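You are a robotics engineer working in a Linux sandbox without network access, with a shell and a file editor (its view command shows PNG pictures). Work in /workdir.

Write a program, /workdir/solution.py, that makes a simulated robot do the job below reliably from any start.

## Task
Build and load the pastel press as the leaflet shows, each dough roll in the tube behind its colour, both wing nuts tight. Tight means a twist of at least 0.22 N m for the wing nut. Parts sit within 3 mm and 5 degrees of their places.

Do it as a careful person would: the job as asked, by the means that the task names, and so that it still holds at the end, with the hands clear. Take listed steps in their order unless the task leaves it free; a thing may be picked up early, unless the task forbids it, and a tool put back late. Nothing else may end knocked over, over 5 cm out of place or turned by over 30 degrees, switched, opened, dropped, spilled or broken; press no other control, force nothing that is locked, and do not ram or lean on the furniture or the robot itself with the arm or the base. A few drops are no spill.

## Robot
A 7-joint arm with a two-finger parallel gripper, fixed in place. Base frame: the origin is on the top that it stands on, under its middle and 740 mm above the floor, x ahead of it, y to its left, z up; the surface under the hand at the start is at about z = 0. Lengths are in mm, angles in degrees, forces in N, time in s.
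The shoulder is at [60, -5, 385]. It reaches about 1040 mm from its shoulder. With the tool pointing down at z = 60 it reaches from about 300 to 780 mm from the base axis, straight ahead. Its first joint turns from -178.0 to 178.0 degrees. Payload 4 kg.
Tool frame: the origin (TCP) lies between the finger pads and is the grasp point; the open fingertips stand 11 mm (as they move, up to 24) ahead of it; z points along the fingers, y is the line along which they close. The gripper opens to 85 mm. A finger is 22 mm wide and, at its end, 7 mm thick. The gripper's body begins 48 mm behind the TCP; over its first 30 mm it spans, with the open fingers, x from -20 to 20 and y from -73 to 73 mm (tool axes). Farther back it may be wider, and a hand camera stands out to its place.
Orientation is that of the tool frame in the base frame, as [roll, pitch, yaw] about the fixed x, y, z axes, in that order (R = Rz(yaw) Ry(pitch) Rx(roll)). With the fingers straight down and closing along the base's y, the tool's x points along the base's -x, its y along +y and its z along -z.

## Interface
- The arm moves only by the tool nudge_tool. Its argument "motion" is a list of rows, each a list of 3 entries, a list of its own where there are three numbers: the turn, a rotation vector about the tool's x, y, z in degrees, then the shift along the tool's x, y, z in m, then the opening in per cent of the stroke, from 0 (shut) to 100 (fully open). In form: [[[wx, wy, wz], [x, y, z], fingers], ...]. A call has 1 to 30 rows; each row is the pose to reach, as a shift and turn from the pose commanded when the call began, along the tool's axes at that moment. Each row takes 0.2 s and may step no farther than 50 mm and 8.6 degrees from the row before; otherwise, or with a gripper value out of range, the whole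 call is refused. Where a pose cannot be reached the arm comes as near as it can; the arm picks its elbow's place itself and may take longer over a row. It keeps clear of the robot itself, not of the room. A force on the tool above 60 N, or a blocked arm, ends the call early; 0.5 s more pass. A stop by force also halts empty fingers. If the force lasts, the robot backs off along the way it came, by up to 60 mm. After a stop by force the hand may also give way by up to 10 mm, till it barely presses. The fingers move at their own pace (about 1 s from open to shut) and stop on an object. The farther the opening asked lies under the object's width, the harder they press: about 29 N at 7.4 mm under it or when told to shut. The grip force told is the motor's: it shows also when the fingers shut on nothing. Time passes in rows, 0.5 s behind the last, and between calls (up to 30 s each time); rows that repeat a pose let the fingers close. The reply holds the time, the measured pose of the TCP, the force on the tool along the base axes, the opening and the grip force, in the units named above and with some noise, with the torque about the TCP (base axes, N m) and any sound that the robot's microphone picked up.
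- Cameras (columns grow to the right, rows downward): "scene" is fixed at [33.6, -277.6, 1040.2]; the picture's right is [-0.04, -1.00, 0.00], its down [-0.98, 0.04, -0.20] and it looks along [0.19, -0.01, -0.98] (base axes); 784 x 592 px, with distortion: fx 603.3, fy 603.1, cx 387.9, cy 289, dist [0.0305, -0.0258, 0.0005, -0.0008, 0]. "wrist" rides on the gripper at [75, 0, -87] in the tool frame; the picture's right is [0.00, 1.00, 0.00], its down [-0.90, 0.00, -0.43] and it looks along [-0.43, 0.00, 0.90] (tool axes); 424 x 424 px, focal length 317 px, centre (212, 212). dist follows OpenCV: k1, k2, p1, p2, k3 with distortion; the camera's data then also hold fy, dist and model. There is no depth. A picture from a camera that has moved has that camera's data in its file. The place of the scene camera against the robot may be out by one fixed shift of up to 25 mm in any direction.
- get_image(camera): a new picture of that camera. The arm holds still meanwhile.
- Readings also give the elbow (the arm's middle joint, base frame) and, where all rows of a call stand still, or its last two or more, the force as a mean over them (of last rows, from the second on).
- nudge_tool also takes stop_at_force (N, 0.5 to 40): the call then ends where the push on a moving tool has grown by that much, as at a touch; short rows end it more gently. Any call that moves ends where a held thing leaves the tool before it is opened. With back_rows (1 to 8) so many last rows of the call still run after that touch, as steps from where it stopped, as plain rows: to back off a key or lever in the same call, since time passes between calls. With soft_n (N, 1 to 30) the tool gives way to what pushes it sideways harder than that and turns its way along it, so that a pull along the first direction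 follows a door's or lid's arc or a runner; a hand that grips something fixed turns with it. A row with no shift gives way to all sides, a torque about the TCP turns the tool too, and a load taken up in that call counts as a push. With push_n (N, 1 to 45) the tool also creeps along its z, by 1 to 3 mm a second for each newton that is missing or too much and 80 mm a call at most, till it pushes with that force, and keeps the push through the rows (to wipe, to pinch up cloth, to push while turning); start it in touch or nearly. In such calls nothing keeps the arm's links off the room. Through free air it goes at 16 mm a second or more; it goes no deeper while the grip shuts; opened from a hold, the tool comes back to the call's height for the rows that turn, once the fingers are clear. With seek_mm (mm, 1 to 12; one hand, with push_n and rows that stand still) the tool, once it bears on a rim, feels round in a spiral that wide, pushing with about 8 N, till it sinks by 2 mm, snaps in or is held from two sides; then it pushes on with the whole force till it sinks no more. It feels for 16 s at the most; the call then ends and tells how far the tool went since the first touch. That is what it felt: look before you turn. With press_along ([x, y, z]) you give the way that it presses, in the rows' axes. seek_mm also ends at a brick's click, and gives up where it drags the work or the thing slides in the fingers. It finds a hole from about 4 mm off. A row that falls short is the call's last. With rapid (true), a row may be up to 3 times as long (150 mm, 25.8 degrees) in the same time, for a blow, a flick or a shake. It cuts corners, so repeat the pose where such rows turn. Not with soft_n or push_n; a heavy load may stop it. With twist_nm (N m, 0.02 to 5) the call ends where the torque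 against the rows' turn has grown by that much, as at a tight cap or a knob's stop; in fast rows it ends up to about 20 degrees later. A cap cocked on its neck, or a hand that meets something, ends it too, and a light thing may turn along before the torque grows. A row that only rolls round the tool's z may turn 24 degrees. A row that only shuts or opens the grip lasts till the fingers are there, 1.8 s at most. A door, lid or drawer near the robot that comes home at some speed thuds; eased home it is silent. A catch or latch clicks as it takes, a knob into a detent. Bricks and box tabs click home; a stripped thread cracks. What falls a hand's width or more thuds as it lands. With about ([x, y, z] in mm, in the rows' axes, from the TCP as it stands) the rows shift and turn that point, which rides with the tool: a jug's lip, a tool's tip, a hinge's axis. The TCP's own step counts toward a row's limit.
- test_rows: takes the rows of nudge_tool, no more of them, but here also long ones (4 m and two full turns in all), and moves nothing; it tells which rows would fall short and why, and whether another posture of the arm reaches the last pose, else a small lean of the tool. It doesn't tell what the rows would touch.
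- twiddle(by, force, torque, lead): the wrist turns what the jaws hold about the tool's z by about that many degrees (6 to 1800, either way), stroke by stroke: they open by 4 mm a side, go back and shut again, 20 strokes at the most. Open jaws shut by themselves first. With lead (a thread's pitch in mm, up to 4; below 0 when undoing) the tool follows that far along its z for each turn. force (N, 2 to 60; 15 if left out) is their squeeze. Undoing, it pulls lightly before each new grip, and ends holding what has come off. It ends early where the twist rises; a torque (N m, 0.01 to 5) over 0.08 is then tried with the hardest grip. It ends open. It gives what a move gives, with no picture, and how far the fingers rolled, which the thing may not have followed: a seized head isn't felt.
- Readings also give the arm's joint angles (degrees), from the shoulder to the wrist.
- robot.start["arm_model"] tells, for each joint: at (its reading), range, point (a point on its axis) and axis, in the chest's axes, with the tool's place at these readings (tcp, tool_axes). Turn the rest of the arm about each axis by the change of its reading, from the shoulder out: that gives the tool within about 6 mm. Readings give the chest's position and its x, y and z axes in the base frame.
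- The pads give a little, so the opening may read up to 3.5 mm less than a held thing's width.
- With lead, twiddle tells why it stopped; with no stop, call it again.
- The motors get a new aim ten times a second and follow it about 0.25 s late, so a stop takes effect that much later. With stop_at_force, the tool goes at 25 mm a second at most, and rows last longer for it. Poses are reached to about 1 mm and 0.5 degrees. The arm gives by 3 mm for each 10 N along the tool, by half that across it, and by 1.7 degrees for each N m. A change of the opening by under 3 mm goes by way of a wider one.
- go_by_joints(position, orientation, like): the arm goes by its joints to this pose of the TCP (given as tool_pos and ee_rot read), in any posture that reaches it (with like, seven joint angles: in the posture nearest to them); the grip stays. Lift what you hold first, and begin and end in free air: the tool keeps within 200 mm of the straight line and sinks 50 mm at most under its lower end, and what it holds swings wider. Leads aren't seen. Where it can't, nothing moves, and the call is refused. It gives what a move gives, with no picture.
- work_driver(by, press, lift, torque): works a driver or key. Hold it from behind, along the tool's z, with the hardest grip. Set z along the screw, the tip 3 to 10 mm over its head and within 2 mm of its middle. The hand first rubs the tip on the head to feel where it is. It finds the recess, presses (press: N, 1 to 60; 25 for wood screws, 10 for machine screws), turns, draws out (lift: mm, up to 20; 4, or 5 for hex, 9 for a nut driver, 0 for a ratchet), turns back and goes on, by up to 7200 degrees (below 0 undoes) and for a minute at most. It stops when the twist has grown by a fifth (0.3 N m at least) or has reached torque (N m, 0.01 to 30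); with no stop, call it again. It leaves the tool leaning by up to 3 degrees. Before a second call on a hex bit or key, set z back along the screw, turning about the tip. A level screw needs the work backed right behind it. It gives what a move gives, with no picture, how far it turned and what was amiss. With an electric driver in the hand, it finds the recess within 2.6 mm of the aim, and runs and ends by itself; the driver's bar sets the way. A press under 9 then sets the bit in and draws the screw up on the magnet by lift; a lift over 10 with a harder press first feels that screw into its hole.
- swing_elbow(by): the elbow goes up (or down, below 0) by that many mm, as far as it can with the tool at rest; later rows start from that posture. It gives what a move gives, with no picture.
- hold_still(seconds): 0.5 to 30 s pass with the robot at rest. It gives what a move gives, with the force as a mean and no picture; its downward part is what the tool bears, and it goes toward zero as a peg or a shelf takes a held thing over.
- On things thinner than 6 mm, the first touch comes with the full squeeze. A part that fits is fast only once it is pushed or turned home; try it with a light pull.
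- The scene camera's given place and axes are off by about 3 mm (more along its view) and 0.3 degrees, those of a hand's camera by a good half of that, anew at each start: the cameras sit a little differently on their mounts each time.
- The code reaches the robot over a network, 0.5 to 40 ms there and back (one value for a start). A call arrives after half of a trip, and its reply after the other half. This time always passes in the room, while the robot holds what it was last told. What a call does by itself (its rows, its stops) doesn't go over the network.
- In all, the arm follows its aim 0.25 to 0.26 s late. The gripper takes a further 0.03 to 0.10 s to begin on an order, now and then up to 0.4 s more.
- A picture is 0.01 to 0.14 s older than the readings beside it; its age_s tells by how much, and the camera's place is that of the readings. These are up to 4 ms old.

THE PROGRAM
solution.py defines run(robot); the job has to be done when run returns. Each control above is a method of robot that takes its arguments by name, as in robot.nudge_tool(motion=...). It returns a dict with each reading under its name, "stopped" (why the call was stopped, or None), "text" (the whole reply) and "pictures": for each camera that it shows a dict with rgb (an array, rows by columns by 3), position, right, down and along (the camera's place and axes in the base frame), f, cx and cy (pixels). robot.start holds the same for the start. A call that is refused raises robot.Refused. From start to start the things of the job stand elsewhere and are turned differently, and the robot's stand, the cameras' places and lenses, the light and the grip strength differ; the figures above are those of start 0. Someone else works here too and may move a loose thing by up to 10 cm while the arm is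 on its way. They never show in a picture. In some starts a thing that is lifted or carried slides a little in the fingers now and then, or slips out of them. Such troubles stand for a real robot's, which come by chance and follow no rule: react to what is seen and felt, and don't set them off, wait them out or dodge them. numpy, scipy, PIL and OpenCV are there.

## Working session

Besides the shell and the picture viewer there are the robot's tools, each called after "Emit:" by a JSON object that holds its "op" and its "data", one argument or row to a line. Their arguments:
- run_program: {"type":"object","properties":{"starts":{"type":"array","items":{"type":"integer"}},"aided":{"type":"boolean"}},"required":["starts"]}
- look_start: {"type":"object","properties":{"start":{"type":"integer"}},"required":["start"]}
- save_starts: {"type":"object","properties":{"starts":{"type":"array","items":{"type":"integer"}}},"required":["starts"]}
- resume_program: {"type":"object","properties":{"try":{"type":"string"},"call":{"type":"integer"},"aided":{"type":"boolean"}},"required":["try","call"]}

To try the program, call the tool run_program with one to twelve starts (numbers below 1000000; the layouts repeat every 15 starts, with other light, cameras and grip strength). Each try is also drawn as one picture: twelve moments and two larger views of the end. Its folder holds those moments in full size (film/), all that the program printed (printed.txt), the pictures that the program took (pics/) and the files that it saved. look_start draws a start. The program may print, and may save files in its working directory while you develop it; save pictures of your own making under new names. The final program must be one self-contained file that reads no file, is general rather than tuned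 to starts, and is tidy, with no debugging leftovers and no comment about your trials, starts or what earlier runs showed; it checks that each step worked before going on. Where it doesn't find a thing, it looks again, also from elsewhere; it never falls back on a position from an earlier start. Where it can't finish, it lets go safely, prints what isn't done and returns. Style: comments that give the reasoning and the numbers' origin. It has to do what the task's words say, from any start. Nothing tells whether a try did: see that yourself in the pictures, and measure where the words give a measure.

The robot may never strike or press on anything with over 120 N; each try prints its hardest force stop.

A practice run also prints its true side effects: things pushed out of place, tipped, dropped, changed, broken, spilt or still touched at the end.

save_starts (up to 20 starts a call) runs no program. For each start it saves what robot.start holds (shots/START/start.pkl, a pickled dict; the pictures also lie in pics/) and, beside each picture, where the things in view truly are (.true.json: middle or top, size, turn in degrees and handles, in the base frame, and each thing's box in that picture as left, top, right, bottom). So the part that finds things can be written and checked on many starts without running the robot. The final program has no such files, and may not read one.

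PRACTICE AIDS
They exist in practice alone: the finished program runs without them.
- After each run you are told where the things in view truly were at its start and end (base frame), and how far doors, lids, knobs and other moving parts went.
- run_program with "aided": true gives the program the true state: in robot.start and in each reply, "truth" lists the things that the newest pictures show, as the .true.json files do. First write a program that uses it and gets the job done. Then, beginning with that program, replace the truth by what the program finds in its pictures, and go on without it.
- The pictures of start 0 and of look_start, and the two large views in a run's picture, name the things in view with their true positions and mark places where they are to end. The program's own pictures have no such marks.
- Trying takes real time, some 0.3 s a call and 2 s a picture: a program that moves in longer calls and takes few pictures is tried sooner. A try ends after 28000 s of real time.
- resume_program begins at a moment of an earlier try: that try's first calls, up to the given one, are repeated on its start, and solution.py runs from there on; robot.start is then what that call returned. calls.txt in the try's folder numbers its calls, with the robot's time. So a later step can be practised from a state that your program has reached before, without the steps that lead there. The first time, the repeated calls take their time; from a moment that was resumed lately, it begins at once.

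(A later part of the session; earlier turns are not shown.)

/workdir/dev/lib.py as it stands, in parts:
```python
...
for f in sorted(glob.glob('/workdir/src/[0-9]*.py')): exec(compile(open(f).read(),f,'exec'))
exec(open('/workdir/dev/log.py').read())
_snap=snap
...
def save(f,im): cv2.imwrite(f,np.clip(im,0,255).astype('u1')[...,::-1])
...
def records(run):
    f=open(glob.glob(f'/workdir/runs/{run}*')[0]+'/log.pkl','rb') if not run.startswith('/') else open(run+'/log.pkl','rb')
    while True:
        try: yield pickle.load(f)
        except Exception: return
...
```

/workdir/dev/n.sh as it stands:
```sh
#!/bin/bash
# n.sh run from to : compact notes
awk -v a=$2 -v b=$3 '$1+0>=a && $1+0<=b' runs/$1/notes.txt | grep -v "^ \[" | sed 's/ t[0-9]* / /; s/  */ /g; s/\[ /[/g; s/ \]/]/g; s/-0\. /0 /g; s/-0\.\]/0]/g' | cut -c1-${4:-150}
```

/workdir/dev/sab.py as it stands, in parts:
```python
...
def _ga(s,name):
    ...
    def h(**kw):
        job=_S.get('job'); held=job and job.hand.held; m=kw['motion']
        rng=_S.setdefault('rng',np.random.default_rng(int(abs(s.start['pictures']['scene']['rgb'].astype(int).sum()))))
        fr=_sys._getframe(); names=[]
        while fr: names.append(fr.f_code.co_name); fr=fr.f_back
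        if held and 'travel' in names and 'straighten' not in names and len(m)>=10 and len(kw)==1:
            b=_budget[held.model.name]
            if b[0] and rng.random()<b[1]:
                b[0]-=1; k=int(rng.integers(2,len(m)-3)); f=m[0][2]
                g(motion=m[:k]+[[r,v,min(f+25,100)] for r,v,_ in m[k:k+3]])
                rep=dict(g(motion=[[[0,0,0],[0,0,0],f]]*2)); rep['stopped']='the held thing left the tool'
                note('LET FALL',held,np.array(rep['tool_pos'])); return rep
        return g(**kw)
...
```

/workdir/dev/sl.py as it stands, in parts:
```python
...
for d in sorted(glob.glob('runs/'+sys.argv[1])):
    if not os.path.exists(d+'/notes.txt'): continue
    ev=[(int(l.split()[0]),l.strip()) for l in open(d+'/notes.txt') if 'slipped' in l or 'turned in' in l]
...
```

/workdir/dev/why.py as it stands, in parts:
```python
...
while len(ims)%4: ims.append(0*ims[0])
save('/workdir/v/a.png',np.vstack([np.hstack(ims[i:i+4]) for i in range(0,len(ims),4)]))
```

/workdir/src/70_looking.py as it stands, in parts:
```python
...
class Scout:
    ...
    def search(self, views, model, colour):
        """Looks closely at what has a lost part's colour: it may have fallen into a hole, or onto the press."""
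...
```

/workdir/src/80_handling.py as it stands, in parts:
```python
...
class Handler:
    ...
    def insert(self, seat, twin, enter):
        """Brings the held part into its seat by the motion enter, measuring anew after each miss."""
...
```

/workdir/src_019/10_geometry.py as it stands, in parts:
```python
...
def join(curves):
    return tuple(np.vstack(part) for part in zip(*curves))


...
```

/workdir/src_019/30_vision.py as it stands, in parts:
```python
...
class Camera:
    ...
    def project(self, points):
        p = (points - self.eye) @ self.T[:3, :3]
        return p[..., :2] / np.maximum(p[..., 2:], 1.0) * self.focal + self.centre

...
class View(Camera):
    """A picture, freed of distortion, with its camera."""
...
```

Emit:
{"op": "run_program", "data": {
  "starts": [75,76,78,79,80,81,83,84,87,89],
  "aided": true
}}

```text
start 75: the program ran to its end; ended at 1615 s after 653 calls; force stops 0; side effects: none; picture: runs/020_start75/film.png
truly, at the start (base frame, mm): pastel press base middle [150.0, -217.0, 76.0], turned -156.0 degrees; plaster slab middle [182.0, 0.0, 16.0], turned -90.0 degrees; mould block middle [262.0, 5.0, 19.0], turned -90.0 degrees; pressure bar middle [332.0, 0.0, 16.0], turned -90.0 degrees; mould tube middle [300.0, -427.0, 36.0], turned -90.0 degrees; yellow dough roll middle [184.0, -531.0, 27.0], turned -90.0 degrees; ram middle [-5.0, -313.0, 20.0], turned 93.0 degrees; mould tube middle [300.0, -479.0, 36.0], turned -90.0 degrees; blue dough roll middle [184.0, -427.0, 27.0], turned -90.0 degrees; ram middle [112.0, -503.0, 20.0], turned -41.0 degrees; mould tube middle [300.0, -531.0, 36.0], turned -90.0 degrees; brown dough roll middle [184.0, -583.0, 27.0], turned -90.0 degrees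; ram middle [411.0, -505.0, 20.0], turned -103.0 degrees; mould tube middle [300.0, -583.0, 36.0], turned -90.0 degrees; white dough roll middle [184.0, -479.0, 27.0], turned -90.0 degrees; ram middle [267.0, -661.0, 20.0], turned -126.0 degrees
truly, at the end (base frame, mm): pastel press base middle [139.0, -266.0, 76.0], turned -153.0 degrees; plaster slab middle [175.0, -209.0, 38.0], turned -151.0 degrees; mould block middle [262.0, 5.0, 19.0], turned -90.0 degrees; pressure bar middle [332.0, 0.0, 16.0], turned -90.0 degrees; mould tube middle [300.0, -427.0, 36.0], turned -90.0 degrees; yellow dough roll middle [184.0, -531.0, 27.0], turned -90.0 degrees; mould tube middle [300.0, -479.0, 36.0], turned -90.0 degrees; blue dough roll middle [184.0, -427.0, 27.0], turned -90.0 degrees; mould tube middle [300.0, -531.0, 36.0], turned -90.0 degrees; ram middle [411.0, -505.0, 20.0], turned -103.0 degrees; mould tube middle [300.0, -583.0, 36.0], turned -90.0 degrees; white dough roll middle [184.0, -479.0, 27.0], turned -90.0 degrees; ram middle [267.0, -661.0, 20.0], turned -126.0 degrees; wing nut middle [327.0, -200.0, 20.0], turned -110.0 degrees; wing nut middle [345.0, -409.0, 20.0], turned -60.0 degrees; orange duster middle [249.0, -789.0, 16.0]
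Mishap: the slab slipped out of the fingers.
Mishap: the press isn't to be found.
Mishap: the slab isn't where it was.
Mishap: the press isn't to be found.
Mishap: the press isn't to be found.
Mishap: the press isn't to be found.
Mishap: the press isn't to be found.
Mishap: the press isn't to be found.
Not done: slab, block, tube, tube, tube, tube, yellow roll, blue roll, brown roll, white roll, ram, ram, ram, ram, bar, wing nut, wing nut, tightening the wing nuts.

start 76: the program ran to its end; ended at 2025 s after 797 calls; force stops 0; side effects: none; picture: runs/020_start76/film.png
truly, at the start (base frame, mm): pastel press base middle [401.0, -94.0, 78.0], turned -45.0 degrees; plaster slab middle [222.0, -58.0, 14.0], turned -138.0 degrees; mould block middle [252.0, 118.0, 19.0], turned -45.0 degrees; pressure bar middle [332.0, 134.0, 16.0], turned 128.0 degrees; mould tube middle [585.0, -161.0, 36.0], turned -45.0 degrees; yellow dough roll middle [576.0, -316.0, 27.0], turned -45.0 degrees; ram middle [347.0, -300.0, 20.0], turned -70.0 degrees; mould tube middle [622.0, -197.0, 36.0], turned -45.0 degrees; blue dough roll middle [503.0, -243.0, 27.0], turned -45.0 degrees; ram middle [523.0, -383.0, 20.0], turned -57.0 degrees; mould tube middle [658.0, -234.0, 36.0], turned -45.0 degrees; brown dough roll middle [613.0, -353.0, 27.0], turned -45.0 degrees; ram middle [295.0, -175.0, 20.0], turned -168.0 degrees; mould tube middle [695.0, -271.0, 36.0], turned -45.0 degrees; white dough roll middle [540.0, -279.0, 27.0], turned -45.0 degrees; ram middle [513.0, -173.0, 28.0], turned 31.0 degrees
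truly, at the end (base frame, mm): pastel press base middle [401.0, -94.0, 78.0], turned -45.0 degrees; plaster slab middle [402.0, -95.0, 34.0], turned -45.0 degrees; mould block middle [401.0, -93.0, 53.0], turned -45.0 degrees; pressure bar middle [332.0, 134.0, 16.0], turned 128.0 degrees; mould tube middle [363.0, -56.0, 69.0], turned 120.0 degrees; yellow dough roll middle [521.0, -157.0, 15.0], turned -138.0 degrees; ram middle [347.0, -300.0, 20.0], turned -70.0 degrees; mould tube middle [439.0, -130.0, 69.0], turned -75.0 degrees; ram middle [523.0, -383.0, 20.0], turned -57.0 degrees; mould tube middle [388.0, -81.0, 69.0], turned 30.0 degrees; ram middle [295.0, -175.0, 20.0], turned -168.0 degrees; mould tube middle [414.0, -107.0, 69.0], turned -30.0 degrees; ram middle [499.0, -193.0, 18.0], turned -48.0 degrees; wing nut middle [443.0, 19.0, 20.0], turned -65.0 degrees; wing nut middle [514.0, -52.0, 20.0], turned -25.0 degrees; press board middle [433.0, -62.0, 9.0], turned -45.0 degrees
Mishap: the block slipped out of the fingers.
Mishap: the tube slipped out of the fingers.
Mishap: the hand met something on its way to the tube.
Mishap: the hand met something on its way to the tube.
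Mishap: the hand met something on its way to the tube.
Mishap: the yellow roll slipped out of the fingers.
Mishap: the yellow roll can't be gripped where it is.
Mishap: the yellow roll can't be gripped where it is.
Mishap: the yellow roll can't be gripped where it is.
Mishap: the yellow roll isn't where it was.
Mishap: the yellow roll can't be gripped where it is.
Mishap: the yellow roll can't be gripped where it is.
Mishap: the yellow roll can't be gripped where it is.
Mishap: the yellow roll can't be gripped where it is.
Not done: yellow roll, ram, ram, ram, ram, bar, wing nut, wing nut, tightening the wing nuts.

start 78: the program ran to its end; ended at 971 s after 381 calls; force stops 0; side effects: none; picture: runs/020_start78/film.png
truly, at the start (base frame, mm): pastel press base middle [512.0, 49.0, 70.0], turned -16.0 degrees; plaster slab middle [277.0, 125.0, 14.0], turned -120.0 degrees; mould block middle [95.0, 262.0, 19.0], turned 0.0 degrees; pressure bar middle [100.0, 332.0, 16.0], turned 0.0 degrees; mould tube middle [527.0, 300.0, 36.0], turned 0.0 degrees; yellow dough roll middle [631.0, 184.0, 27.0], turned 0.0 degrees; ram middle [696.0, 50.0, 20.0], turned 88.0 degrees; mould tube middle [579.0, 300.0, 36.0], turned 0.0 degrees; blue dough roll middle [527.0, 184.0, 27.0], turned 0.0 degrees; ram middle [600.0, 362.0, 28.0], turned 136.0 degrees; mould tube middle [631.0, 300.0, 36.0], turned 0.0 degrees; brown dough roll middle [683.0, 184.0, 27.0], turned 0.0 degrees; ram middle [453.0, 229.0, 28.0], turned -156.0 degrees; mould tube middle [683.0, 300.0, 36.0], turned 0.0 degrees; white dough roll middle [579.0, 184.0, 27.0], turned 0.0 degrees; ram middle [750.0, 288.0, 20.0], turned -2.0 degrees
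truly, at the end (base frame, mm): pastel press base middle [512.0, 49.0, 70.0], turned -16.0 degrees; plaster slab middle [541.0, 132.0, 19.0], turned -11.0 degrees; mould block middle [95.0, 262.0, 19.0], turned 0.0 degrees; pressure bar middle [100.0, 332.0, 16.0], turned 0.0 degrees; yellow dough roll middle [631.0, 184.0, 27.0], turned 0.0 degrees; ram middle [696.0, 50.0, 20.0], turned 88.0 degrees; mould tube middle [579.0, 300.0, 36.0], turned 0.0 degrees; blue dough roll middle [527.0, 184.0, 27.0], turned 0.0 degrees; ram middle [600.0, 362.0, 28.0], turned 136.0 degrees; mould tube middle [631.0, 300.0, 36.0], turned 0.0 degrees; brown dough roll middle [683.0, 184.0, 27.0], turned 0.0 degrees; mould tube middle [683.0, 300.0, 36.0], turned 0.0 degrees; ram middle [750.0, 288.0, 20.0], turned -2.0 degrees; wing nut middle [245.0, 315.0, 20.0], turned 109.0 degrees; wing nut middle [383.0, 319.0, 20.0], turned 8.0 degrees; press board middle [350.0, 262.0, 9.0], turned 0.0 degrees
Mishap: the slab slipped out of the fingers.
Mishap: the slab can't be gripped where it is.
Mishap: the slab can't be gripped where it is.
Mishap: the slab can't be gripped where it is.
Mishap: the slab isn't where it was.
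Mishap: the slab isn't where it was.
Mishap: no slab is to be found.
Mishap: the slab can't be gripped where it is.
Not done: slab, block, tube, tube, tube, tube, yellow roll, blue roll, brown roll, white roll, ram, ram, ram, ram, bar, wing nut, wing nut, tightening the wing nuts.

start 79: the program ran to its end; ended at 1703 s after 765 calls; force stops 0; side effects: none; picture: runs/020_start79/film.png
truly, at the start (base frame, mm): pastel press base middle [181.0, -276.0, 77.0], turned -177.0 degrees; plaster slab middle [200.0, -92.0, 16.0], turned -91.0 degrees; mould block middle [280.0, -88.0, 19.0], turned -91.0 degrees; pressure bar middle [376.0, -14.0, 16.0], turned -87.0 degrees; mould tube middle [314.0, -520.0, 36.0], turned -91.0 degrees; yellow dough roll middle [197.0, -623.0, 27.0], turned -91.0 degrees; ram middle [325.0, -293.0, 28.0], turned 28.0 degrees; mould tube middle [313.0, -572.0, 36.0], turned -91.0 degrees; blue dough roll middle [198.0, -519.0, 27.0], turned -91.0 degrees; ram middle [117.0, -409.0, 20.0], turned 8.0 degrees; mould tube middle [312.0, -624.0, 36.0], turned -91.0 degrees; brown dough roll middle [196.0, -675.0, 27.0], turned -91.0 degrees; ram middle [40.0, -707.0, 20.0], turned -119.0 degrees; mould tube middle [312.0, -676.0, 36.0], turned -91.0 degrees; white dough roll middle [197.0, -571.0, 27.0], turned -91.0 degrees; ram middle [340.0, -463.0, 28.0], turned -138.0 degrees
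truly, at the end (base frame, mm): pastel press base middle [181.0, -276.0, 77.0], turned -177.0 degrees; plaster slab middle [182.0, -277.0, 32.0], turned -177.0 degrees; mould block middle [182.0, -277.0, 51.0], turned 3.0 degrees; pressure bar middle [181.0, -276.0, 126.0], turned -177.0 degrees; mould tube middle [128.0, -280.0, 67.0], turned -88.0 degrees; mould tube middle [236.0, -274.0, 69.0], turned -162.0 degrees; mould tube middle [199.0, -275.0, 68.0], turned -132.0 degrees; mould tube middle [164.0, -278.0, 67.0], turned 168.0 degrees; wing nut middle [272.0, -271.0, 155.0], turned 116.0 degrees; wing nut middle [88.0, -281.0, 151.0], turned 83.0 degrees; press board middle [278.0, -343.0, 9.0], turned -91.0 degrees
Mishap: the block slipped out of the fingers.
Mishap: the tube slipped out of the fingers.
Mishap: the ram slipped out of the fingers.
Mishap: the ram isn't where it was.
Mishap: the wing nut slipped out of the fingers.
The press is built and loaded, both wing nuts tight.

start 80: the program ran to its end; ended at 1648 s after 750 calls; force stops 0; side effects: none; picture: runs/020_start80/film.png
truly, at the start (base frame, mm): pastel press base middle [331.0, -204.0, 74.0], turned -14.0 degrees; plaster slab middle [199.0, 58.0, 16.0], turned -45.0 degrees; mould block middle [252.0, 118.0, 19.0], turned -45.0 degrees; pressure bar middle [303.0, 197.0, 16.0], turned -29.0 degrees; mould tube middle [585.0, -161.0, 36.0], turned -45.0 degrees; yellow dough roll middle [576.0, -316.0, 27.0], turned -45.0 degrees; ram middle [526.0, -444.0, 20.0], turned -52.0 degrees; mould tube middle [622.0, -197.0, 36.0], turned -45.0 degrees; blue dough roll middle [503.0, -243.0, 27.0], turned -45.0 degrees; ram middle [564.0, -400.0, 20.0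], turned -139.0 degrees; mould tube middle [658.0, -234.0, 36.0], turned -45.0 degrees; brown dough roll middle [613.0, -353.0, 27.0], turned -45.0 degrees; ram middle [651.0, -129.0, 28.0], turned -46.0 degrees; mould tube middle [695.0, -271.0, 36.0], turned -45.0 degrees; white dough roll middle [540.0, -279.0, 27.0], turned -45.0 degrees; ram middle [773.0, -155.0, 20.0], turned -99.0 degrees
truly, at the end (base frame, mm): pastel press base middle [331.0, -204.0, 74.0], turned -14.0 degrees; plaster slab middle [332.0, -203.0, 30.0], turned -14.0 degrees; mould block middle [332.0, -203.0, 49.0], turned -14.0 degrees; pressure bar middle [330.0, -205.0, 124.0], turned 166.0 degrees; mould tube middle [279.0, -191.0, 64.0], turned -163.0 degrees; mould tube middle [313.0, -199.0, 65.0], turned -119.0 degrees; wing nut middle [239.0, -182.0, 148.0], turned -60.0 degrees; wing nut middle [417.0, -227.0, 154.0], turned 138.0 degrees; press board middle [433.0, -62.0, 9.0], turned -45.0 degrees; press leaflet middle [689.0, 65.0, 133.0], turned -41.0 degrees
Mishap: the tube slipped out of the fingers.
Mishap: the brown roll slipped out of the fingers.
Mishap: the ram slipped out of the fingers.
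Mishap: the wing nut slipped out of the fingers.
Mishap: the wing nut slipped out of the fingers.
The press is built and loaded, both wing nuts tight.

start 81: the program ran to its end; ended at 3003 s after 1354 calls; force stops 0; side effects: none; picture: runs/020_start81/film.png
truly, at the start (base frame, mm): pastel press base middle [354.0, 154.0, 76.0], turned -77.0 degrees; plaster slab middle [197.0, 134.0, 15.0], turned -91.0 degrees; mould block middle [95.0, 262.0, 19.0], turned 0.0 degrees; pressure bar middle [100.0, 332.0, 16.0], turned 0.0 degrees; mould tube middle [527.0, 300.0, 36.0], turned 0.0 degrees; yellow dough roll middle [631.0, 184.0, 27.0], turned 0.0 degrees; ram middle [236.0, 356.0, 28.0], turned 81.0 degrees; mould tube middle [579.0, 300.0, 36.0], turned 0.0 degrees; blue dough roll middle [527.0, 184.0, 27.0], turned 0.0 degrees; ram middle [628.0, 127.0, 20.0], turned 33.0 degrees; mould tube middle [631.0, 300.0, 36.0], turned 0.0 degrees; brown dough roll middle [683.0, 184.0, 27.0], turned 0.0 degrees; ram middle [555.0, 124.0, 10.0], turned 8.0 degrees; mould tube middle [683.0, 300.0, 36.0], turned 0.0 degrees; white dough roll middle [579.0, 184.0, 27.0], turned 0.0 degrees; ram middle [722.0, 346.0, 28.0], turned -111.0 degrees
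truly, at the end (base frame, mm): pastel press base middle [354.0, 154.0, 76.0], turned -77.0 degrees; plaster slab middle [354.0, 155.0, 32.0], turned -77.0 degrees; mould block middle [355.0, 154.0, 51.0], turned 103.0 degrees; pressure bar middle [354.0, 152.0, 126.0], turned -78.0 degrees; mould tube middle [351.0, 171.0, 68.0], turned -3.0 degrees; ram middle [367.0, 101.0, 97.0], turned 11.0 degrees; mould tube middle [359.0, 136.0, 67.0], turned -30.0 degrees; ram middle [343.0, 206.0, 99.0], turned -31.0 degrees; mould tube middle [367.0, 101.0, 66.0], turned 13.0 degrees; ram middle [359.0, 136.0, 98.0], turned -173.0 degrees; mould tube middle [343.0, 206.0, 69.0], turned -33.0 degrees; ram middle [352.0, 171.0, 98.0], turned 125.0 degrees; wing nut middle [334.0, 242.0, 155.0], turned 31.0 degrees; wing nut middle [625.0, -33.0, 11.0], turned 77.0 degrees; frame leaflet middle [-170.0, 591.0, 133.0], turned 0.0 degrees; blue painting shirt middle [-275.0, 321.0, 25.0]
Mishap: the slab slipped out of the fingers.
Mishap: the slab slipped out of the fingers.
Mishap: the slab slipped out of the fingers.
Mishap: the slab slipped out of the fingers.
Mishap: the fingers didn't close right on the slab.
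Mishap: the slab slipped out of the fingers.
Mishap: the tube slipped out of the fingers.
Mishap: the white roll slipped out of the fingers.
Mishap: the white roll slipped out of the fingers.
Mishap: the ram slipped out of the fingers.
Mishap: the wing nut slipped out of the fingers.
Mishap: no wing nut is to be found.
Mishap: no wing nut is to be found.
Mishap: no wing nut is to be found.
Mishap: no wing nut is to be found.
Mishap: the wing nut can't be gripped where it is.
Mishap: no wing nut is to be found.
Mishap: no wing nut is to be found.
Not done: wing nut, tightening the wing nuts.

start 83: the program ran to its end; ended at 1517 s after 682 calls; force stops 0; side effects: none; picture: runs/020_start83/film.png
truly, at the start (base frame, mm): pastel press base middle [520.0, -91.0, 74.0], turned -77.0 degrees; plaster slab middle [700.0, -182.0, 16.0], turned 180.0 degrees; mould block middle [705.0, -262.0, 19.0], turned 180.0 degrees; pressure bar middle [700.0, -332.0, 16.0], turned 180.0 degrees; mould tube middle [273.0, -300.0, 36.0], turned 180.0 degrees; yellow dough roll middle [169.0, -184.0, 27.0], turned 180.0 degrees; ram middle [308.0, -261.0, 28.0], turned -15.0 degrees; mould tube middle [221.0, -300.0, 36.0], turned 180.0 degrees; blue dough roll middle [273.0, -184.0, 27.0], turned 180.0 degrees; ram middle [261.0, -391.0, 20.0], turned 42.0 degrees; mould tube middle [169.0, -300.0, 36.0], turned 180.0 degrees; brown dough roll middle [117.0, -184.0, 27.0], turned 180.0 degrees; ram middle [73.0, -249.0, 28.0], turned -130.0 degrees; mould tube middle [117.0, -300.0, 36.0], turned 180.0 degrees; white dough roll middle [221.0, -184.0, 27.0], turned 180.0 degrees; ram middle [309.0, -348.0, 28.0], turned 48.0 degrees
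truly, at the end (base frame, mm): pastel press base middle [520.0, -91.0, 74.0], turned -77.0 degrees; plaster slab middle [522.0, -93.0, 30.0], turned -77.0 degrees; mould block middle [521.0, -91.0, 49.0], turned 103.0 degrees; pressure bar middle [520.0, -88.0, 124.0], turned -76.0 degrees; mould tube middle [508.0, -38.0, 63.0], turned -167.0 degrees; mould tube middle [533.0, -142.0, 68.0], turned 59.0 degrees; mould tube middle [524.0, -108.0, 66.0], turned -167.0 degrees; mould tube middle [516.0, -73.0, 65.0], turned 163.0 degrees; wing nut middle [499.0, 2.0, 148.0], turned -180.0 degrees; wing nut middle [541.0, -177.0, 155.0], turned -25.0 degrees; press board middle [450.0, -262.0, 9.0], turned 180.0 degrees; press leaflet middle [446.0, -545.0, 133.0], turned -178.0 degrees
Mishap: the tube slipped out of the fingers.
Mishap: the blue roll slipped out of the fingers.
Mishap: the fingers didn't close right on the yellow roll.
Mishap: the ram slipped out of the fingers.
Mishap: the wing nut slipped out of the fingers.
The press is built and loaded, both wing nuts tight.

start 84: the program ran to its end; ended at 1502 s after 669 calls; force stops 0; side effects: none; picture: runs/020_start84/film.png
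truly, at the start (base frame, mm): pastel press base middle [217.0, 450.0, 78.0], turned -90.0 degrees; plaster slab middle [182.0, 700.0, 16.0], turned -90.0 degrees; mould block middle [262.0, 705.0, 19.0], turned -90.0 degrees; pressure bar middle [332.0, 700.0, 16.0], turned -90.0 degrees; mould tube middle [300.0, 273.0, 36.0], turned -90.0 degrees; yellow dough roll middle [184.0, 169.0, 27.0], turned -90.0 degrees; ram middle [360.0, 252.0, 28.0], turned 84.0 degrees; mould tube middle [300.0, 221.0, 36.0], turned -90.0 degrees; blue dough roll middle [184.0, 273.0, 27.0], turned -90.0 degrees; ram middle [22.0, 405.0, 20.0], turned -129.0 degrees; mould tube middle [300.0, 169.0, 36.0], turned -90.0 degrees; brown dough roll middle [184.0, 117.0, 27.0], turned -90.0 degrees; ram middle [95.0, 525.0, 20.0], turned 166.0 degrees; mould tube middle [300.0, 117.0, 36.0], turned -90.0 degrees; white dough roll middle [184.0, 221.0, 27.0], turned -90.0 degrees; ram middle [342.0, 49.0, 10.0], turned -131.0 degrees
truly, at the end (base frame, mm): pastel press base middle [217.0, 450.0, 78.0], turned -90.0 degrees; plaster slab middle [218.0, 451.0, 34.0], turned -90.0 degrees; mould block middle [218.0, 449.0, 53.0], turned -90.0 degrees; pressure bar middle [217.0, 450.0, 128.0], turned 90.0 degrees; mould tube middle [218.0, 467.0, 69.0], turned 165.0 degrees; mould tube middle [218.0, 431.0, 69.0], turned -135.0 degrees; mould tube middle [218.0, 503.0, 69.0], turned -74.0 degrees; mould tube middle [218.0, 395.0, 69.0], turned -120.0 degrees; wing nut middle [217.0, 542.0, 155.0], turned 64.0 degrees; wing nut middle [217.0, 358.0, 155.0], turned -121.0 degrees; press board middle [262.0, 450.0, 9.0], turned -90.0 degrees; press leaflet middle [525.0, 419.0,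 133.0], turned -95.0 degrees
Mishap: the block isn't where it was.
Mishap: the white roll slipped out of the fingers.
Mishap: the ram slipped out of the fingers.
Mishap: the hand met something on its way to the ram.
Mishap: the hand met something on its way to the ram.
Mishap: the hand met something on its way to the ram.
Mishap: the hand met something on its way to the ram.
The press is built and loaded, both wing nuts tight.

start 87: the program ran to its end; ended at 1434 s after 524 calls; force stops 0; side effects: none; picture: runs/020_start87/film.png
truly, at the start (base frame, mm): pastel press base middle [288.0, 103.0, 75.0], turned 59.0 degrees; plaster slab middle [-5.0, 397.0, 13.0], turned 176.0 degrees; mould block middle [45.0, 262.0, 19.0], turned 0.0 degrees; pressure bar middle [50.0, 332.0, 16.0], turned 0.0 degrees; mould tube middle [477.0, 300.0, 36.0], turned 0.0 degrees; yellow dough roll middle [581.0, 184.0, 27.0], turned 0.0 degrees; ram middle [442.0, 198.0, 28.0], turned 31.0 degrees; mould tube middle [529.0, 300.0, 36.0], turned 0.0 degrees; blue dough roll middle [477.0, 184.0, 27.0], turned 0.0 degrees; ram middle [644.0, 438.0, 20.0], turned 105.0 degrees; mould tube middle [581.0, 300.0, 36.0], turned 0.0 degrees; brown dough roll middle [633.0, 184.0, 27.0], turned 0.0 degrees; ram middle [676.0, 280.0, 28.0], turned -99.0 degrees; mould tube middle [633.0, 300.0, 36.0], turned 0.0 degrees; white dough roll middle [529.0, 184.0, 27.0], turned 0.0 degrees; ram middle [505.0, 346.0, 28.0], turned 86.0 degrees
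truly, at the end (base frame, mm): pastel press base middle [337.0, 127.0, 75.0], turned 78.0 degrees; plaster slab middle [337.0, 129.0, 31.0], turned -102.0 degrees; mould block middle [20.0, 256.0, 19.0], turned -4.0 degrees; pressure bar middle [50.0, 332.0, 16.0], turned 0.0 degrees; mould tube middle [477.0, 300.0, 36.0], turned 0.0 degrees; yellow dough roll middle [581.0, 184.0, 27.0], turned 0.0 degrees; ram middle [442.0, 198.0, 28.0], turned 31.0 degrees; mould tube middle [529.0, 300.0, 36.0], turned 0.0 degrees; blue dough roll middle [477.0, 184.0, 27.0], turned 0.0 degrees; ram middle [644.0, 438.0, 20.0], turned 105.0 degrees; mould tube middle [581.0, 300.0, 36.0], turned 0.0 degrees; brown dough roll middle [633.0, 184.0, 27.0], turned 0.0 degrees; ram middle [676.0, 280.0, 28.0], turned -99.0 degrees; mould tube middle [633.0, 300.0, 36.0], turned 0.0 degrees; white dough roll middle [529.0, 184.0, 27.0], turned 0.0 degrees; ram middle [505.0, 346.0, 28.0], turned 86.0 degrees
Mishap: the arm can't get there.
Mishap: the slab slipped out of the fingers.
Mishap: the block slipped out of the fingers.
Mishap: the block can't be gripped where it is.
Mishap: the block can't be gripped where it is.
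Mishap: the block can't be gripped where it is.
Mishap: no block is to be found.
Mishap: the block can't be gripped where it is.
Mishap: the block can't be gripped where it is.
Mishap: the block can't be gripped where it is.
Not done: block, tube, tube, tube, tube, yellow roll, blue roll, brown roll, white roll, ram, ram, ram, ram, bar, wing nut, wing nut, tightening the wing nuts.

start 89: the program ran to its end; ended at 2312 s after 1086 calls; force stops 0; side effects: none; picture: runs/020_start89/film.png
truly, at the start (base frame, mm): pastel press base middle [312.0, -62.0, 77.0], turned 50.0 degrees; plaster slab middle [164.0, 93.0, 16.0], turned -45.0 degrees; mould block middle [274.0, 272.0, 17.0], turned -45.0 degrees; pressure bar middle [270.0, 199.0, 16.0], turned -45.0 degrees; mould tube middle [549.0, -125.0, 36.0], turned -45.0 degrees; yellow dough roll middle [541.0, -281.0, 27.0], turned -45.0 degrees; ram middle [537.0, 24.0, 20.0], turned 10.0 degrees; mould tube middle [586.0, -162.0, 36.0], turned -45.0 degrees; blue dough roll middle [467.0, -207.0, 27.0], turned -45.0 degrees; ram middle [371.0, -215.0, 20.0], turned 129.0 degrees; mould tube middle [623.0, -199.0, 36.0], turned -45.0 degrees; brown dough roll middle [578.0, -318.0, 27.0], turned -45.0 degrees; ram middle [609.0, -64.0, 20.0], turned -47.0 degrees; mould tube middle [660.0, -235.0, 36.0], turned -45.0 degrees; white dough roll middle [504.0, -244.0, 27.0], turned -45.0 degrees; ram middle [517.0, -451.0, 20.0], turned 128.0 degrees
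truly, at the end (base frame, mm): pastel press base middle [326.0, -72.0, 77.0], turned 61.0 degrees; plaster slab middle [327.0, -72.0, 33.0], turned -120.0 degrees; mould block middle [327.0, -72.0, 52.0], turned -120.0 degrees; pressure bar middle [327.0, -72.0, 126.0], turned -120.0 degrees; mould tube middle [317.0, -88.0, 68.0], turned -119.0 degrees; ram middle [317.0, -89.0, 98.0], turned 145.0 degrees; mould tube middle [335.0, -57.0, 68.0], turned 150.0 degrees; ram middle [353.0, -26.0, 99.0], turned -9.0 degrees; mould tube middle [300.0, -120.0, 67.0], turned -164.0 degrees; ram middle [335.0, -57.0, 99.0], turned -60.0 degrees; mould tube middle [353.0, -26.0, 69.0], turned -29.0 degrees; ram middle [299.0, -121.0, 97.0], turned 39.0 degrees; wing nut middle [440.0, 53.0, 17.0], turned -111.0 degrees; wing nut middle [280.0, -153.0, 154.0], turned 141.0 degrees; press leaflet middle [572.0, 245.0, 133.0], turned -46.0 degrees; press board middle [397.0, -27.0, 9.0], turned -45.0 degrees
Mishap: the hand met something on its way to the slab.
Mishap: the slab slipped out of the fingers.
Mishap: the fingers didn't close right on the slab.
Mishap: the tube slipped out of the fingers.
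Mishap: the yellow roll slipped out of the fingers.
Mishap: the ram slipped out of the fingers.
Mishap: the wing nut slipped out of the fingers.
Mishap: the wing nut slipped out of the fingers.
Mishap: the wing nut can't be gripped where it is.
Mishap: no wing nut is to be found.
Mishap: no wing nut is to be found.
Mishap: no wing nut is to be found.
Mishap: no wing nut is to be found.
Mishap: no wing nut is to be found.
Not done: wing nut, tightening the wing nuts.
```

```bash
cd /workdir && grep -c "LET FALL" runs/020_start*/notes.txt | tr '\n' ' '; cat > dev/fall.py <<'E'
import sys; sys.path.insert(0,'/workdir/dev')
from lib import *
import re
for d in sorted(glob.glob('/workdir/runs/'+sys.argv[1])):
    falls=[(int(l.split()[0]),re.search(r'FALL (.*?) \[',l).group(1),l[l.index('['):].strip()) for l in open(d+'/notes.txt') if 'LET FALL' in l]
    recs=[(r[0],r[3].get('truth')) for r in records(d) if r[3].get('truth')]
    for n,name,at in falls:
        key=name.split()[-1]; col=name.split()[0] if 'roll' in name else ''
        before={tuple(t['centre']) for k,tr in recs if k<n for t in tr if key in t['name']}
        after={(tuple(map(int,t['centre'])),int(t['tilt'])) for k,tr in recs if n<k<n+30 for t in tr if key in t['name'] and col in t['name'] and all(np.abs(np.subtract(t['centre'],b)).max()>3 for b in before) and t['centre'][2]<145}
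        print(d[-2:],n,name,at,sorted(after)[:3])
E
python3 dev/fall.py '020_*' | sed 's/  */ /g' | cut -c1-130
```

```text
runs/020_start75/notes.txt:1 runs/020_start76/notes.txt:2 runs/020_start78/notes.txt:1 runs/020_start79/notes.txt:4 runs/020_start80/notes.txt:5 runs/020_start81/notes.txt:5 runs/020_start83/notes.txt:4 runs/020_start84/notes.txt:2 runs/020_start87/notes.txt:1 runs/020_start89/notes.txt:6 75 77 slab [ 188.8 -204.7 214.9] []
76 167 tube [ 469.1 -114.4 237.2] [((571, -1, 11), 90)]
76 432 yellow roll [ 461.5 -125.7 223. ] []
78 38 slab [524.4 102.6 93.8] []
79 75 block [ 184.3 -330.7 217.6] []
79 177 tube [ 299.1 -453.3 239.7] []
79 426 ram [ 118.4 -408.5 223.1] [((114, -415, 10), 82)]
79 672 wing nut [ 350.7 -218.2 198.6] []
80 114 tube [ 434. -209.1 240.6] []
80 310 brown roll [ 612.7 -355.1 217.2] []
80 385 ram [ 475.9 -350.4 235.2] []
80 635 wing nut [ 459.3 -201.2 202.2] []
80 675 wing nut [ 437.1 -215.5 199.4] []
81 127 slab [434.3 137.9 213.1] []
81 336 tube [560.9 294.5 235.6] []
81 490 white roll [367.1 98.2 184.6] []
81 679 ram [343.3 202.7 176.4] []
81 927 wing nut [530.8 3. 163.2] []
83 110 tube [ 221.5 -300.2 231.7] []
83 252 blue roll [514.8 -69.4 217.3] []
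83 439 ram [ 331.6 -250.4 225.8] []
83 627 wing nut [ 441.6 -280.5 199.7] []
84 207 white roll [216.3 396.5 168.9] []
84 289 ram [218.9 502.4 223.3] [((399, 390, 10), 82)]
87 90 slab [149.9 344.6 232.9] []
89 79 slab [441.2 -72. 224. ] []
89 233 tube [ 524.8 -127.4 235.5] []
89 425 yellow roll [ 481.4 -217.5 217.7] []
89 480 ram [ 298.1 -120.9 189.9] []
89 697 wing nut [ 346.7 -250.3 201.5] []
89 743 wing nut [ 280. -154.3 199.7] []
```

```bash
cd /workdir && cat > dev/crop.py <<'E'
# crop.py run,x,y,z,from,to[,half mm] ... : the closest pictures of a place
import sys; sys.path.insert(0,'/workdir/dev')
from lib import *
rows=[]
for a in sys.argv[1:]:
    a=a.split(','); p=np.array(a[1:4],float); lo,hi=int(a[4]),int(a[5]); half=float(a[6]) if len(a)>6 else 50; c=[]
    for r in records('/workdir/runs/'+a[0]):
        if r[0]>hi: break
        if r[0]>=lo and 'wrist' in r[3].get('pictures',{}):
            v=View(r[3]['pictures']['wrist']); px=v.project(p)
            if (px>30).all() and px[0]<394 and px[1]<290: c.append((np.linalg.norm(v.eye-p),r[0],v.eye,v.rgb.astype('u1'),px,[t for t in r[3].get('truth',[]) if np.linalg.norm(t['centre']-p)<8]))
    ims=[]; eyes=[]
    for d,n,eye,rgb,px,tr in sorted(c,key=lambda e:e[0]):
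        if len(ims)<5 and all(np.linalg.norm(eye-e)>70 for e in eyes):
            eyes.append(eye); s=int(2*half*317/d); im=cv2.resize(cv2.getRectSubPix(rgb,(s,s),tuple(px)),(250,250),interpolation=cv2.INTER_CUBIC)
            cv2.putText(im,'%s %d %s'%(a[0][-2:],n,' '.join('t%d'%t['tilt'] for t in tr)),(3,14),0,0.5,(255,0,255)); ims.append(im)
    rows.append(np.hstack(ims+[np.zeros((250,250,3),'u1')]*(5-len(ims))))
save('/workdir/v/a.png',np.vstack(rows))
E
python3 dev/crop.py 020_start75,175,-209,38,78,300,130 020_start76,521,-157,15,433,700,55 020_start78,541,132,19,39,381,110 020_start81,625,-33,11,930,1354,45 020_start89,440,53,17,700,1086,45
```

```text
(no output)
```

View /workdir/v/a.png

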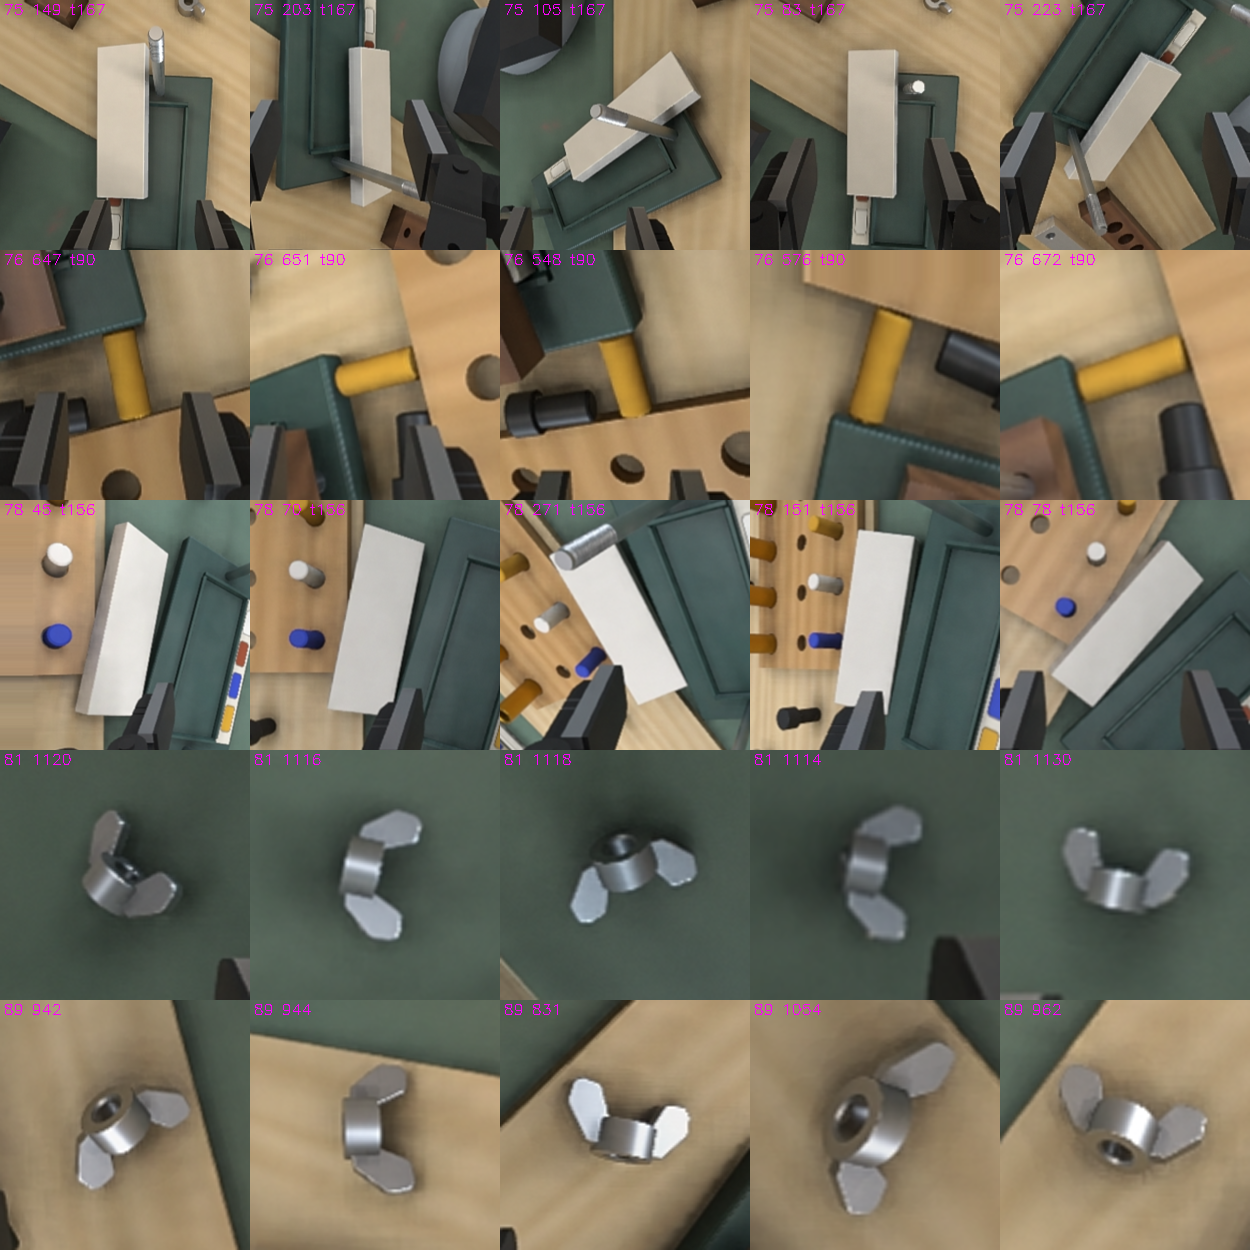

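```bash
cd /workdir && dev/n.sh 020_start75 77 150 130 | grep -v straighten | head -12; echo == 76; dev/n.sh 020_start76 168 300 140 | grep -v "straighten\|press\|check\|missing" | head -22; echo == 84;  dev/n.sh 020_start84 290 440 140 | grep -v "straighten\|press\|check\|missing" | head -20; grep -h "stopped" runs/020_start84/log.txt | awk '$1>300 && $1<335' | cut -c1-420 | head -2
```

```text
77 LET FALL slab [188.8 -204.7 214.9]
77 TROUBLE the slab slipped out of the fingers 
79 press 0.46 [0.02 -0.46 -0.29] T[-1. 0.1 0.2] t3
81 press 0.55 [0.03 0.55 0.38] T[-0.7 -0.4 0.2] t3
81 check slab 0.21 [-0.95 0.99 -3.27 3.38 -0.64 -0.03] T[31.4 57.2 8.9] t167
101 measure press 0.53 [143.64 -266.2 6.24] yaw -152.94 tilt [-2.95 0.09] [-0.13 -0.09 -0.13 -0.06 0.01 -0.03]
107 measure press 0.55 [143.52 -266.03 6.22] yaw -152.99 tilt [-2.97 0.05] [-0.09 -0.3 -0.14 -0.08 0.05 -0.08]
125 measure press 0.54 [143.53 -266.13 6.39] yaw -152.98 tilt [-2.96 0.04] [-0.07 -0.21 0.03 -0.09 0.05 -0.08]
147 measure press 0.53 [143.61 -265.98 6.41] yaw -152.99 tilt [-2.96 0.04] [-0.21 -0.3 0.04 -0.09 0.05 -0.08]
147 TROUBLE the press isn't to be found 
149 press 0.47 [-0.25 -0.31 -0.36] T[-1. 0.2 0.2] t3
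== 76
199 found tube 0.66 [545.47 7.07 10.49] yaw -21.90 tilt [54.46 -17.79]
199 -- tube 13.07 True [[0. 0. -1.]
202 hover tube 0.75 [-0.38 -0.54 -0.54 0.02 -0.01 0] T[0.1 0.7 0.5] t0
206 closed 21.90 [0.1 -0.02 0.05] [0.46 -0.21 -0.17 -0.4 -0.09 0.07]
207 gripped 0.78 0.78 [-0.8 0.24 -0.01 0.14 -0.04 0.] T[0. 0.5 0.8] t0
208 lifted 21.90 [0.09 -0.37 -0.5] [0.01 0.06 -0.02]
210 in hand 0.79 0.79 [0. -0.07 -0.12 0.14 -0.03 0] T[-0.2 1.7 0.1] t0
210 holder [-0.22 -0.2 0.01 0 0 0.32]
215 down -0.35 False [0.1 -0.3 1.] [0.18 -0.59]
219 -- tube 13.63 True [[0. 0. -1.]
222 hover tube 0.79 [0.23 -0.19 -0.18 0 -0.01 0] T[0.2 1.1 0.6] t0
226 closed 21.00 [-0.11 0.01 -0.15] [-0.53 -0.36 0.65 0 0.2 -0.03]
227 gripped 0.81 0.81 [0.05 0.12 -0.01 -0.03 0 0.] T[0.4 1. 0.6] t0
228 lifted 21.00 [0.04 0.32 -0.8] [0.05 0.05 -0.03]
230 in hand 0.79 0.79 [0. 0.01 0.05 -0.08 -0.11 0.] T[-0.4 1.9 0.3] t0
230 holder [-0.2 -0.01 -0.01 0 0 0.]
235 down -0.45 False [-0.1 -0.4 0.6] [-0.47 -0.17]
239 -- tube 96.37 False [[1. 0 0.]
242 hover tube 0.74 [-0.72 0.32 0.64 -0.31 0 0] T[0.1 0.7 -0.1] t90
244 TROUBLE the hand met something on its way to the tube 
265 -- tube 94.12 False [[1. 0. 0.]
268 hover tube 0.76 [0.29 0.01 -0.19 -0.04 0.01 0.] T[0.9 0.1 0.7] t90
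== 84
328 found ram 0.63 [381.32 382.35 7.34] yaw 22.97 tilt [52.28 22.16]
328 -- ram 13.51 True [[0. 0. -1.]
331 hover ram 0.73 [0.15 -0.09 -0.78 0. -0.02 0.] T[0.1 1. 0.3] t0
335 closed 21.90 [0.18 0. 0.25] [0.6 -0.34 0.31 -0.3 0.01 -0.05]
336 gripped 0.68 0.68 [0.13 -0.51 0.01 -0.03 -0.04 0.] T[0.5 1.5 0.] t0
337 lifted 21.90 [0.03 0.24 0.51] [-0.05 0.01 -0.02]
340 in hand 0.64 0.64 [-0.02 0.11 0.69 0.01 -0.04 0] T[0.8 0.3 0.5] t0
340 holder [0.14 0.05 0 0 0. 0.]
345 down -1.42 False [0.1 -0.8 0.3] [-0.7 0.09]
351 -- ram 15.98 True [[0. 0. -1.]
354 hover ram 0.71 [-0.38 -0.49 -0.67 0.01 0 0] T[0.9 0.5 0.3] t0
358 closed 21.50 [-0.1 -0.06 0.3] [0.1 -0.13 -0.21 -0.1 0.11 0.05]
359 gripped 0.65 0.65 [-0.68 -0.25 0.01 0.1 -0.05 0.] T[0.3 0.7 0.3] t0
360 lifted 21.50 [-0.03 0.05 0.19] [-0.02 0.01 0.02]
364 in hand 0.66 0.66 [0 -0.15 0.76 0.08 -0.01 0.] T[0.5 -0.7 -0.2] t0
364 holder [0.24 -0.22 0 0 0. 0]
369 down -1.47 False [0. 0.4 0.6] [-0.6 -0.16]
373 -- ram 65.54 False [[0.79 0. -0.62]
376 hover ram 0.68 [0.12 -0.51 -1.17 0.05 -0.01 -0.01] T[0.4 -0.3 0.4] t83
380 closed 21.80 [0.13 0.04 0.5] [-0.26 -1.03 -0.53 -0.17 -0.11 0.39]
```

```bash
cd /workdir && echo == 81; dev/n.sh 020_start81 20 260 130 | grep -v "straighten\|press\|check\|missing" | head -42; echo == 87; dev/n.sh 020_start87 20 70 140 | head -10; echo == 89; dev/n.sh 020_start89 28 50 140 | head -6
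```

```text
== 81
24 mount [-0.94 0.08 2.02] [-0.08 0.07 0.18] base [353.83 156.79 6.3] yaw -77.28 tilt [0.08 -1.4]
24 mount [-0.92 0.08 2.06] [-0.08 0.06 0.17] base [353.83 156.79 6.27] yaw -77.28 tilt [0.08 -1.4]
24 chips ['yellow', 'blue', 'brown', 'white'] [45.8 54. 53.75 47.] [45.8 54. 53.75 47.]
24 -- slab 72.86 False [[0.28 0. -0.96]
27 hover slab 0.87 [1.65 0.33 -1.57 0.01 -0.37 0.01] T[-0.4 0.2 2.1] t5
31 closed 50.30 [-0.08 0. -0.05] [0.41 -0.2 -0.65 -0.04 -0.1 0.43]
32 gripped 0.86 0.86 [-1.06 -0.05 -0.27 -0.01 0. -0.22] T[-0.2 0.2 2.3] t5
33 lifted 50.30 [-0.12 -0.23 -0.97] [0.08 0.04 0.01]
36 in hand 0.93 0.93 [0.61 0.08 -0.84 -0.02 0.65 0.28] T[1.7 -0.4 1.2] t0
38 set down [-0.48 -1.49 0.52 -0.2 0.05 -0.15] [-0.7 -1.3 0.2]
40 -- slab 26.49 True [[-0.14 0. -0.99]
43 hover slab 0.93 [-1.22 -1.25 -0.76 0. -0.01 0.08] T[-0.4 -0.7 0.8] t0
47 closed 49.70 [-0.16 0.07 0.33] [-0.24 -0.08 0.56 -0.08 0.21 -0.14]
48 gripped 0.89 0.89 [-0.05 0.05 0.74 0.01 -0.04 0.06] T[0.1 -0.7 0.7] t0
49 TROUBLE the slab slipped out of the fingers 
76 found slab 0.83 [511.43 3.55 -0.24] yaw 0.71 tilt [0 0]
76 -- slab 32.25 True [[0. 0. -1.]
79 hover slab 0.93 [0.38 0.49 -0.65 0. -0.02 -0.07] T[-0.1 -1.1 0.9] t0
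83 closed 50.00 [-0.1 0.02 -0.02] [-0.43 0.17 -0.58 -0.4 0.12 0.14]
84 gripped 0.78 0.78 [-0.73 0.03 0.41 0.05 0 0.08] T[-0.3 -0.5 0.8] t0
85 TROUBLE the slab slipped out of the fingers 
114 found slab 0.88 [513.26 2.57 -0.48] yaw 0.33 tilt [0 0.01]
114 -- slab 37.90 True [[-0.14 0. -0.99]
117 hover slab 0.93 [-0.08 0.35 -0.26 -0.01 -0.01 -0.06] T[-0.3 -0.2 0.7] t0
121 closed 49.90 [-0.04 -0.07 0.43] [0.65 -0.44 0.51 0.05 -0.09 0.37]
122 gripped 0.91 0.91 [-0.38 0.06 0.67 0. 0. -0.41] T[-0.7 -0.5 0.5] t0
123 lifted 49.90 [-0.34 -0.21 -1.08] [0.01 0.01 0.02]
127 LET FALL slab [434.3 137.9 213.1]
127 TROUBLE the slab slipped out of the fingers 
154 found slab 0.86 [461.58 110.12 12.07] yaw 117.97 tilt [14.86 2.12]
154 -- slab 33.34 True [[-0.14 0. -0.99]
158 hover slab 0.92 [-0.14 0.26 -0.39 0.05 -0.1 -0.07] T[0.6 -0.1 0.5] t15
162 closed 50.00 [0.01 0.23 0.41] [-0.02 -0.18 -0.64 -0.03 0. 0.37]
163 gripped 0.87 0.87 [-0.64 -0.08 0.15 0.03 0.06 -0.15] T[-0.2 0. 0.5] t15
164 lifted 50.00 [0.22 -0.08 -0.88] [0.03 -0.02 -0.05]
165 TROUBLE the slab slipped out of the fingers 
194 found slab 0.62 [461.57 117.22 10.73] yaw 116.59 tilt [-5.91 -8.03]
194 -- slab 50.66 True [[-0.14 0. -0.99]
198 hover slab 0.80 [-0.2 -0.25 -0.3 -0.07 -0.12 -0.03] T[-0.1 0 1.7] t16
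202 closed 45.10 [-1.15 -0.19 3.] [1.05 0.03 -3.06 0.24 -0.09 -0.06]
204 TROUBLE the fingers didn't close right on the slab 
229 -- slab 39.85 True [[0. 0. -1.]
== 87
23 press 0.72 [-0.08 0.25 -0.2] T[-1.2 0.2 0.6] t2
26 dragged -92.00 [46.98 17.1 0.] 9.20 9.20 [38.2 15.1 0.3] [-14.35 -10.5 4.41] [0.08 0.13 0.12] None
28 TROUBLE the arm can't get there 
34 travel short None [11. 30.9 -37.9 103.9 -7.2 57.1 108.5]
34 straighten [11. 30.9 -37.9 103.9 -7.2 57.1 108.5]
53 measure press 0.44 [315.09 125.42 5.21] yaw 67.22 tilt [0.46 -2.29] [-1.73 -1.19 0.35 0.72 0.51 -1.42]
53 straighten [27.6 51.6 84.6 133.3 -51.2 90.3 -79.1]
62 measure press 0.72 [319.75 124.89 5.91] yaw 64.86 tilt [-0.13 -2.58] [0.03 0.35 0.22 0.04 0.03 -0.09]
62 missing [] []
65 press 0.66 [-0.8 0.16 0.04] T[-0.6 0.2 -0.3] t3
== 89
29 dragged -92.00 [30.64 -25.71 0.] 9.70 9.70 [28.8 -19.7 -0.2] [-6.3 7.12 0.79] [-0.08 -0.05 0.07] None
38 measure press 0.88 [327.98 -71.31 6.99] yaw 60.70 tilt [-0.7 -0.74] [-0.23 0.49 0.45 -0.13 0.02 0.31]
38 -- slab 84.00 False [[0.53 0. -0.85]
41 hover slab 0.93 [2.64 0. -0.48 -0.01 -0.05 -0.14] T[1.2 -1.3 1.1] t0
43 TROUBLE the hand met something on its way to the slab 
```

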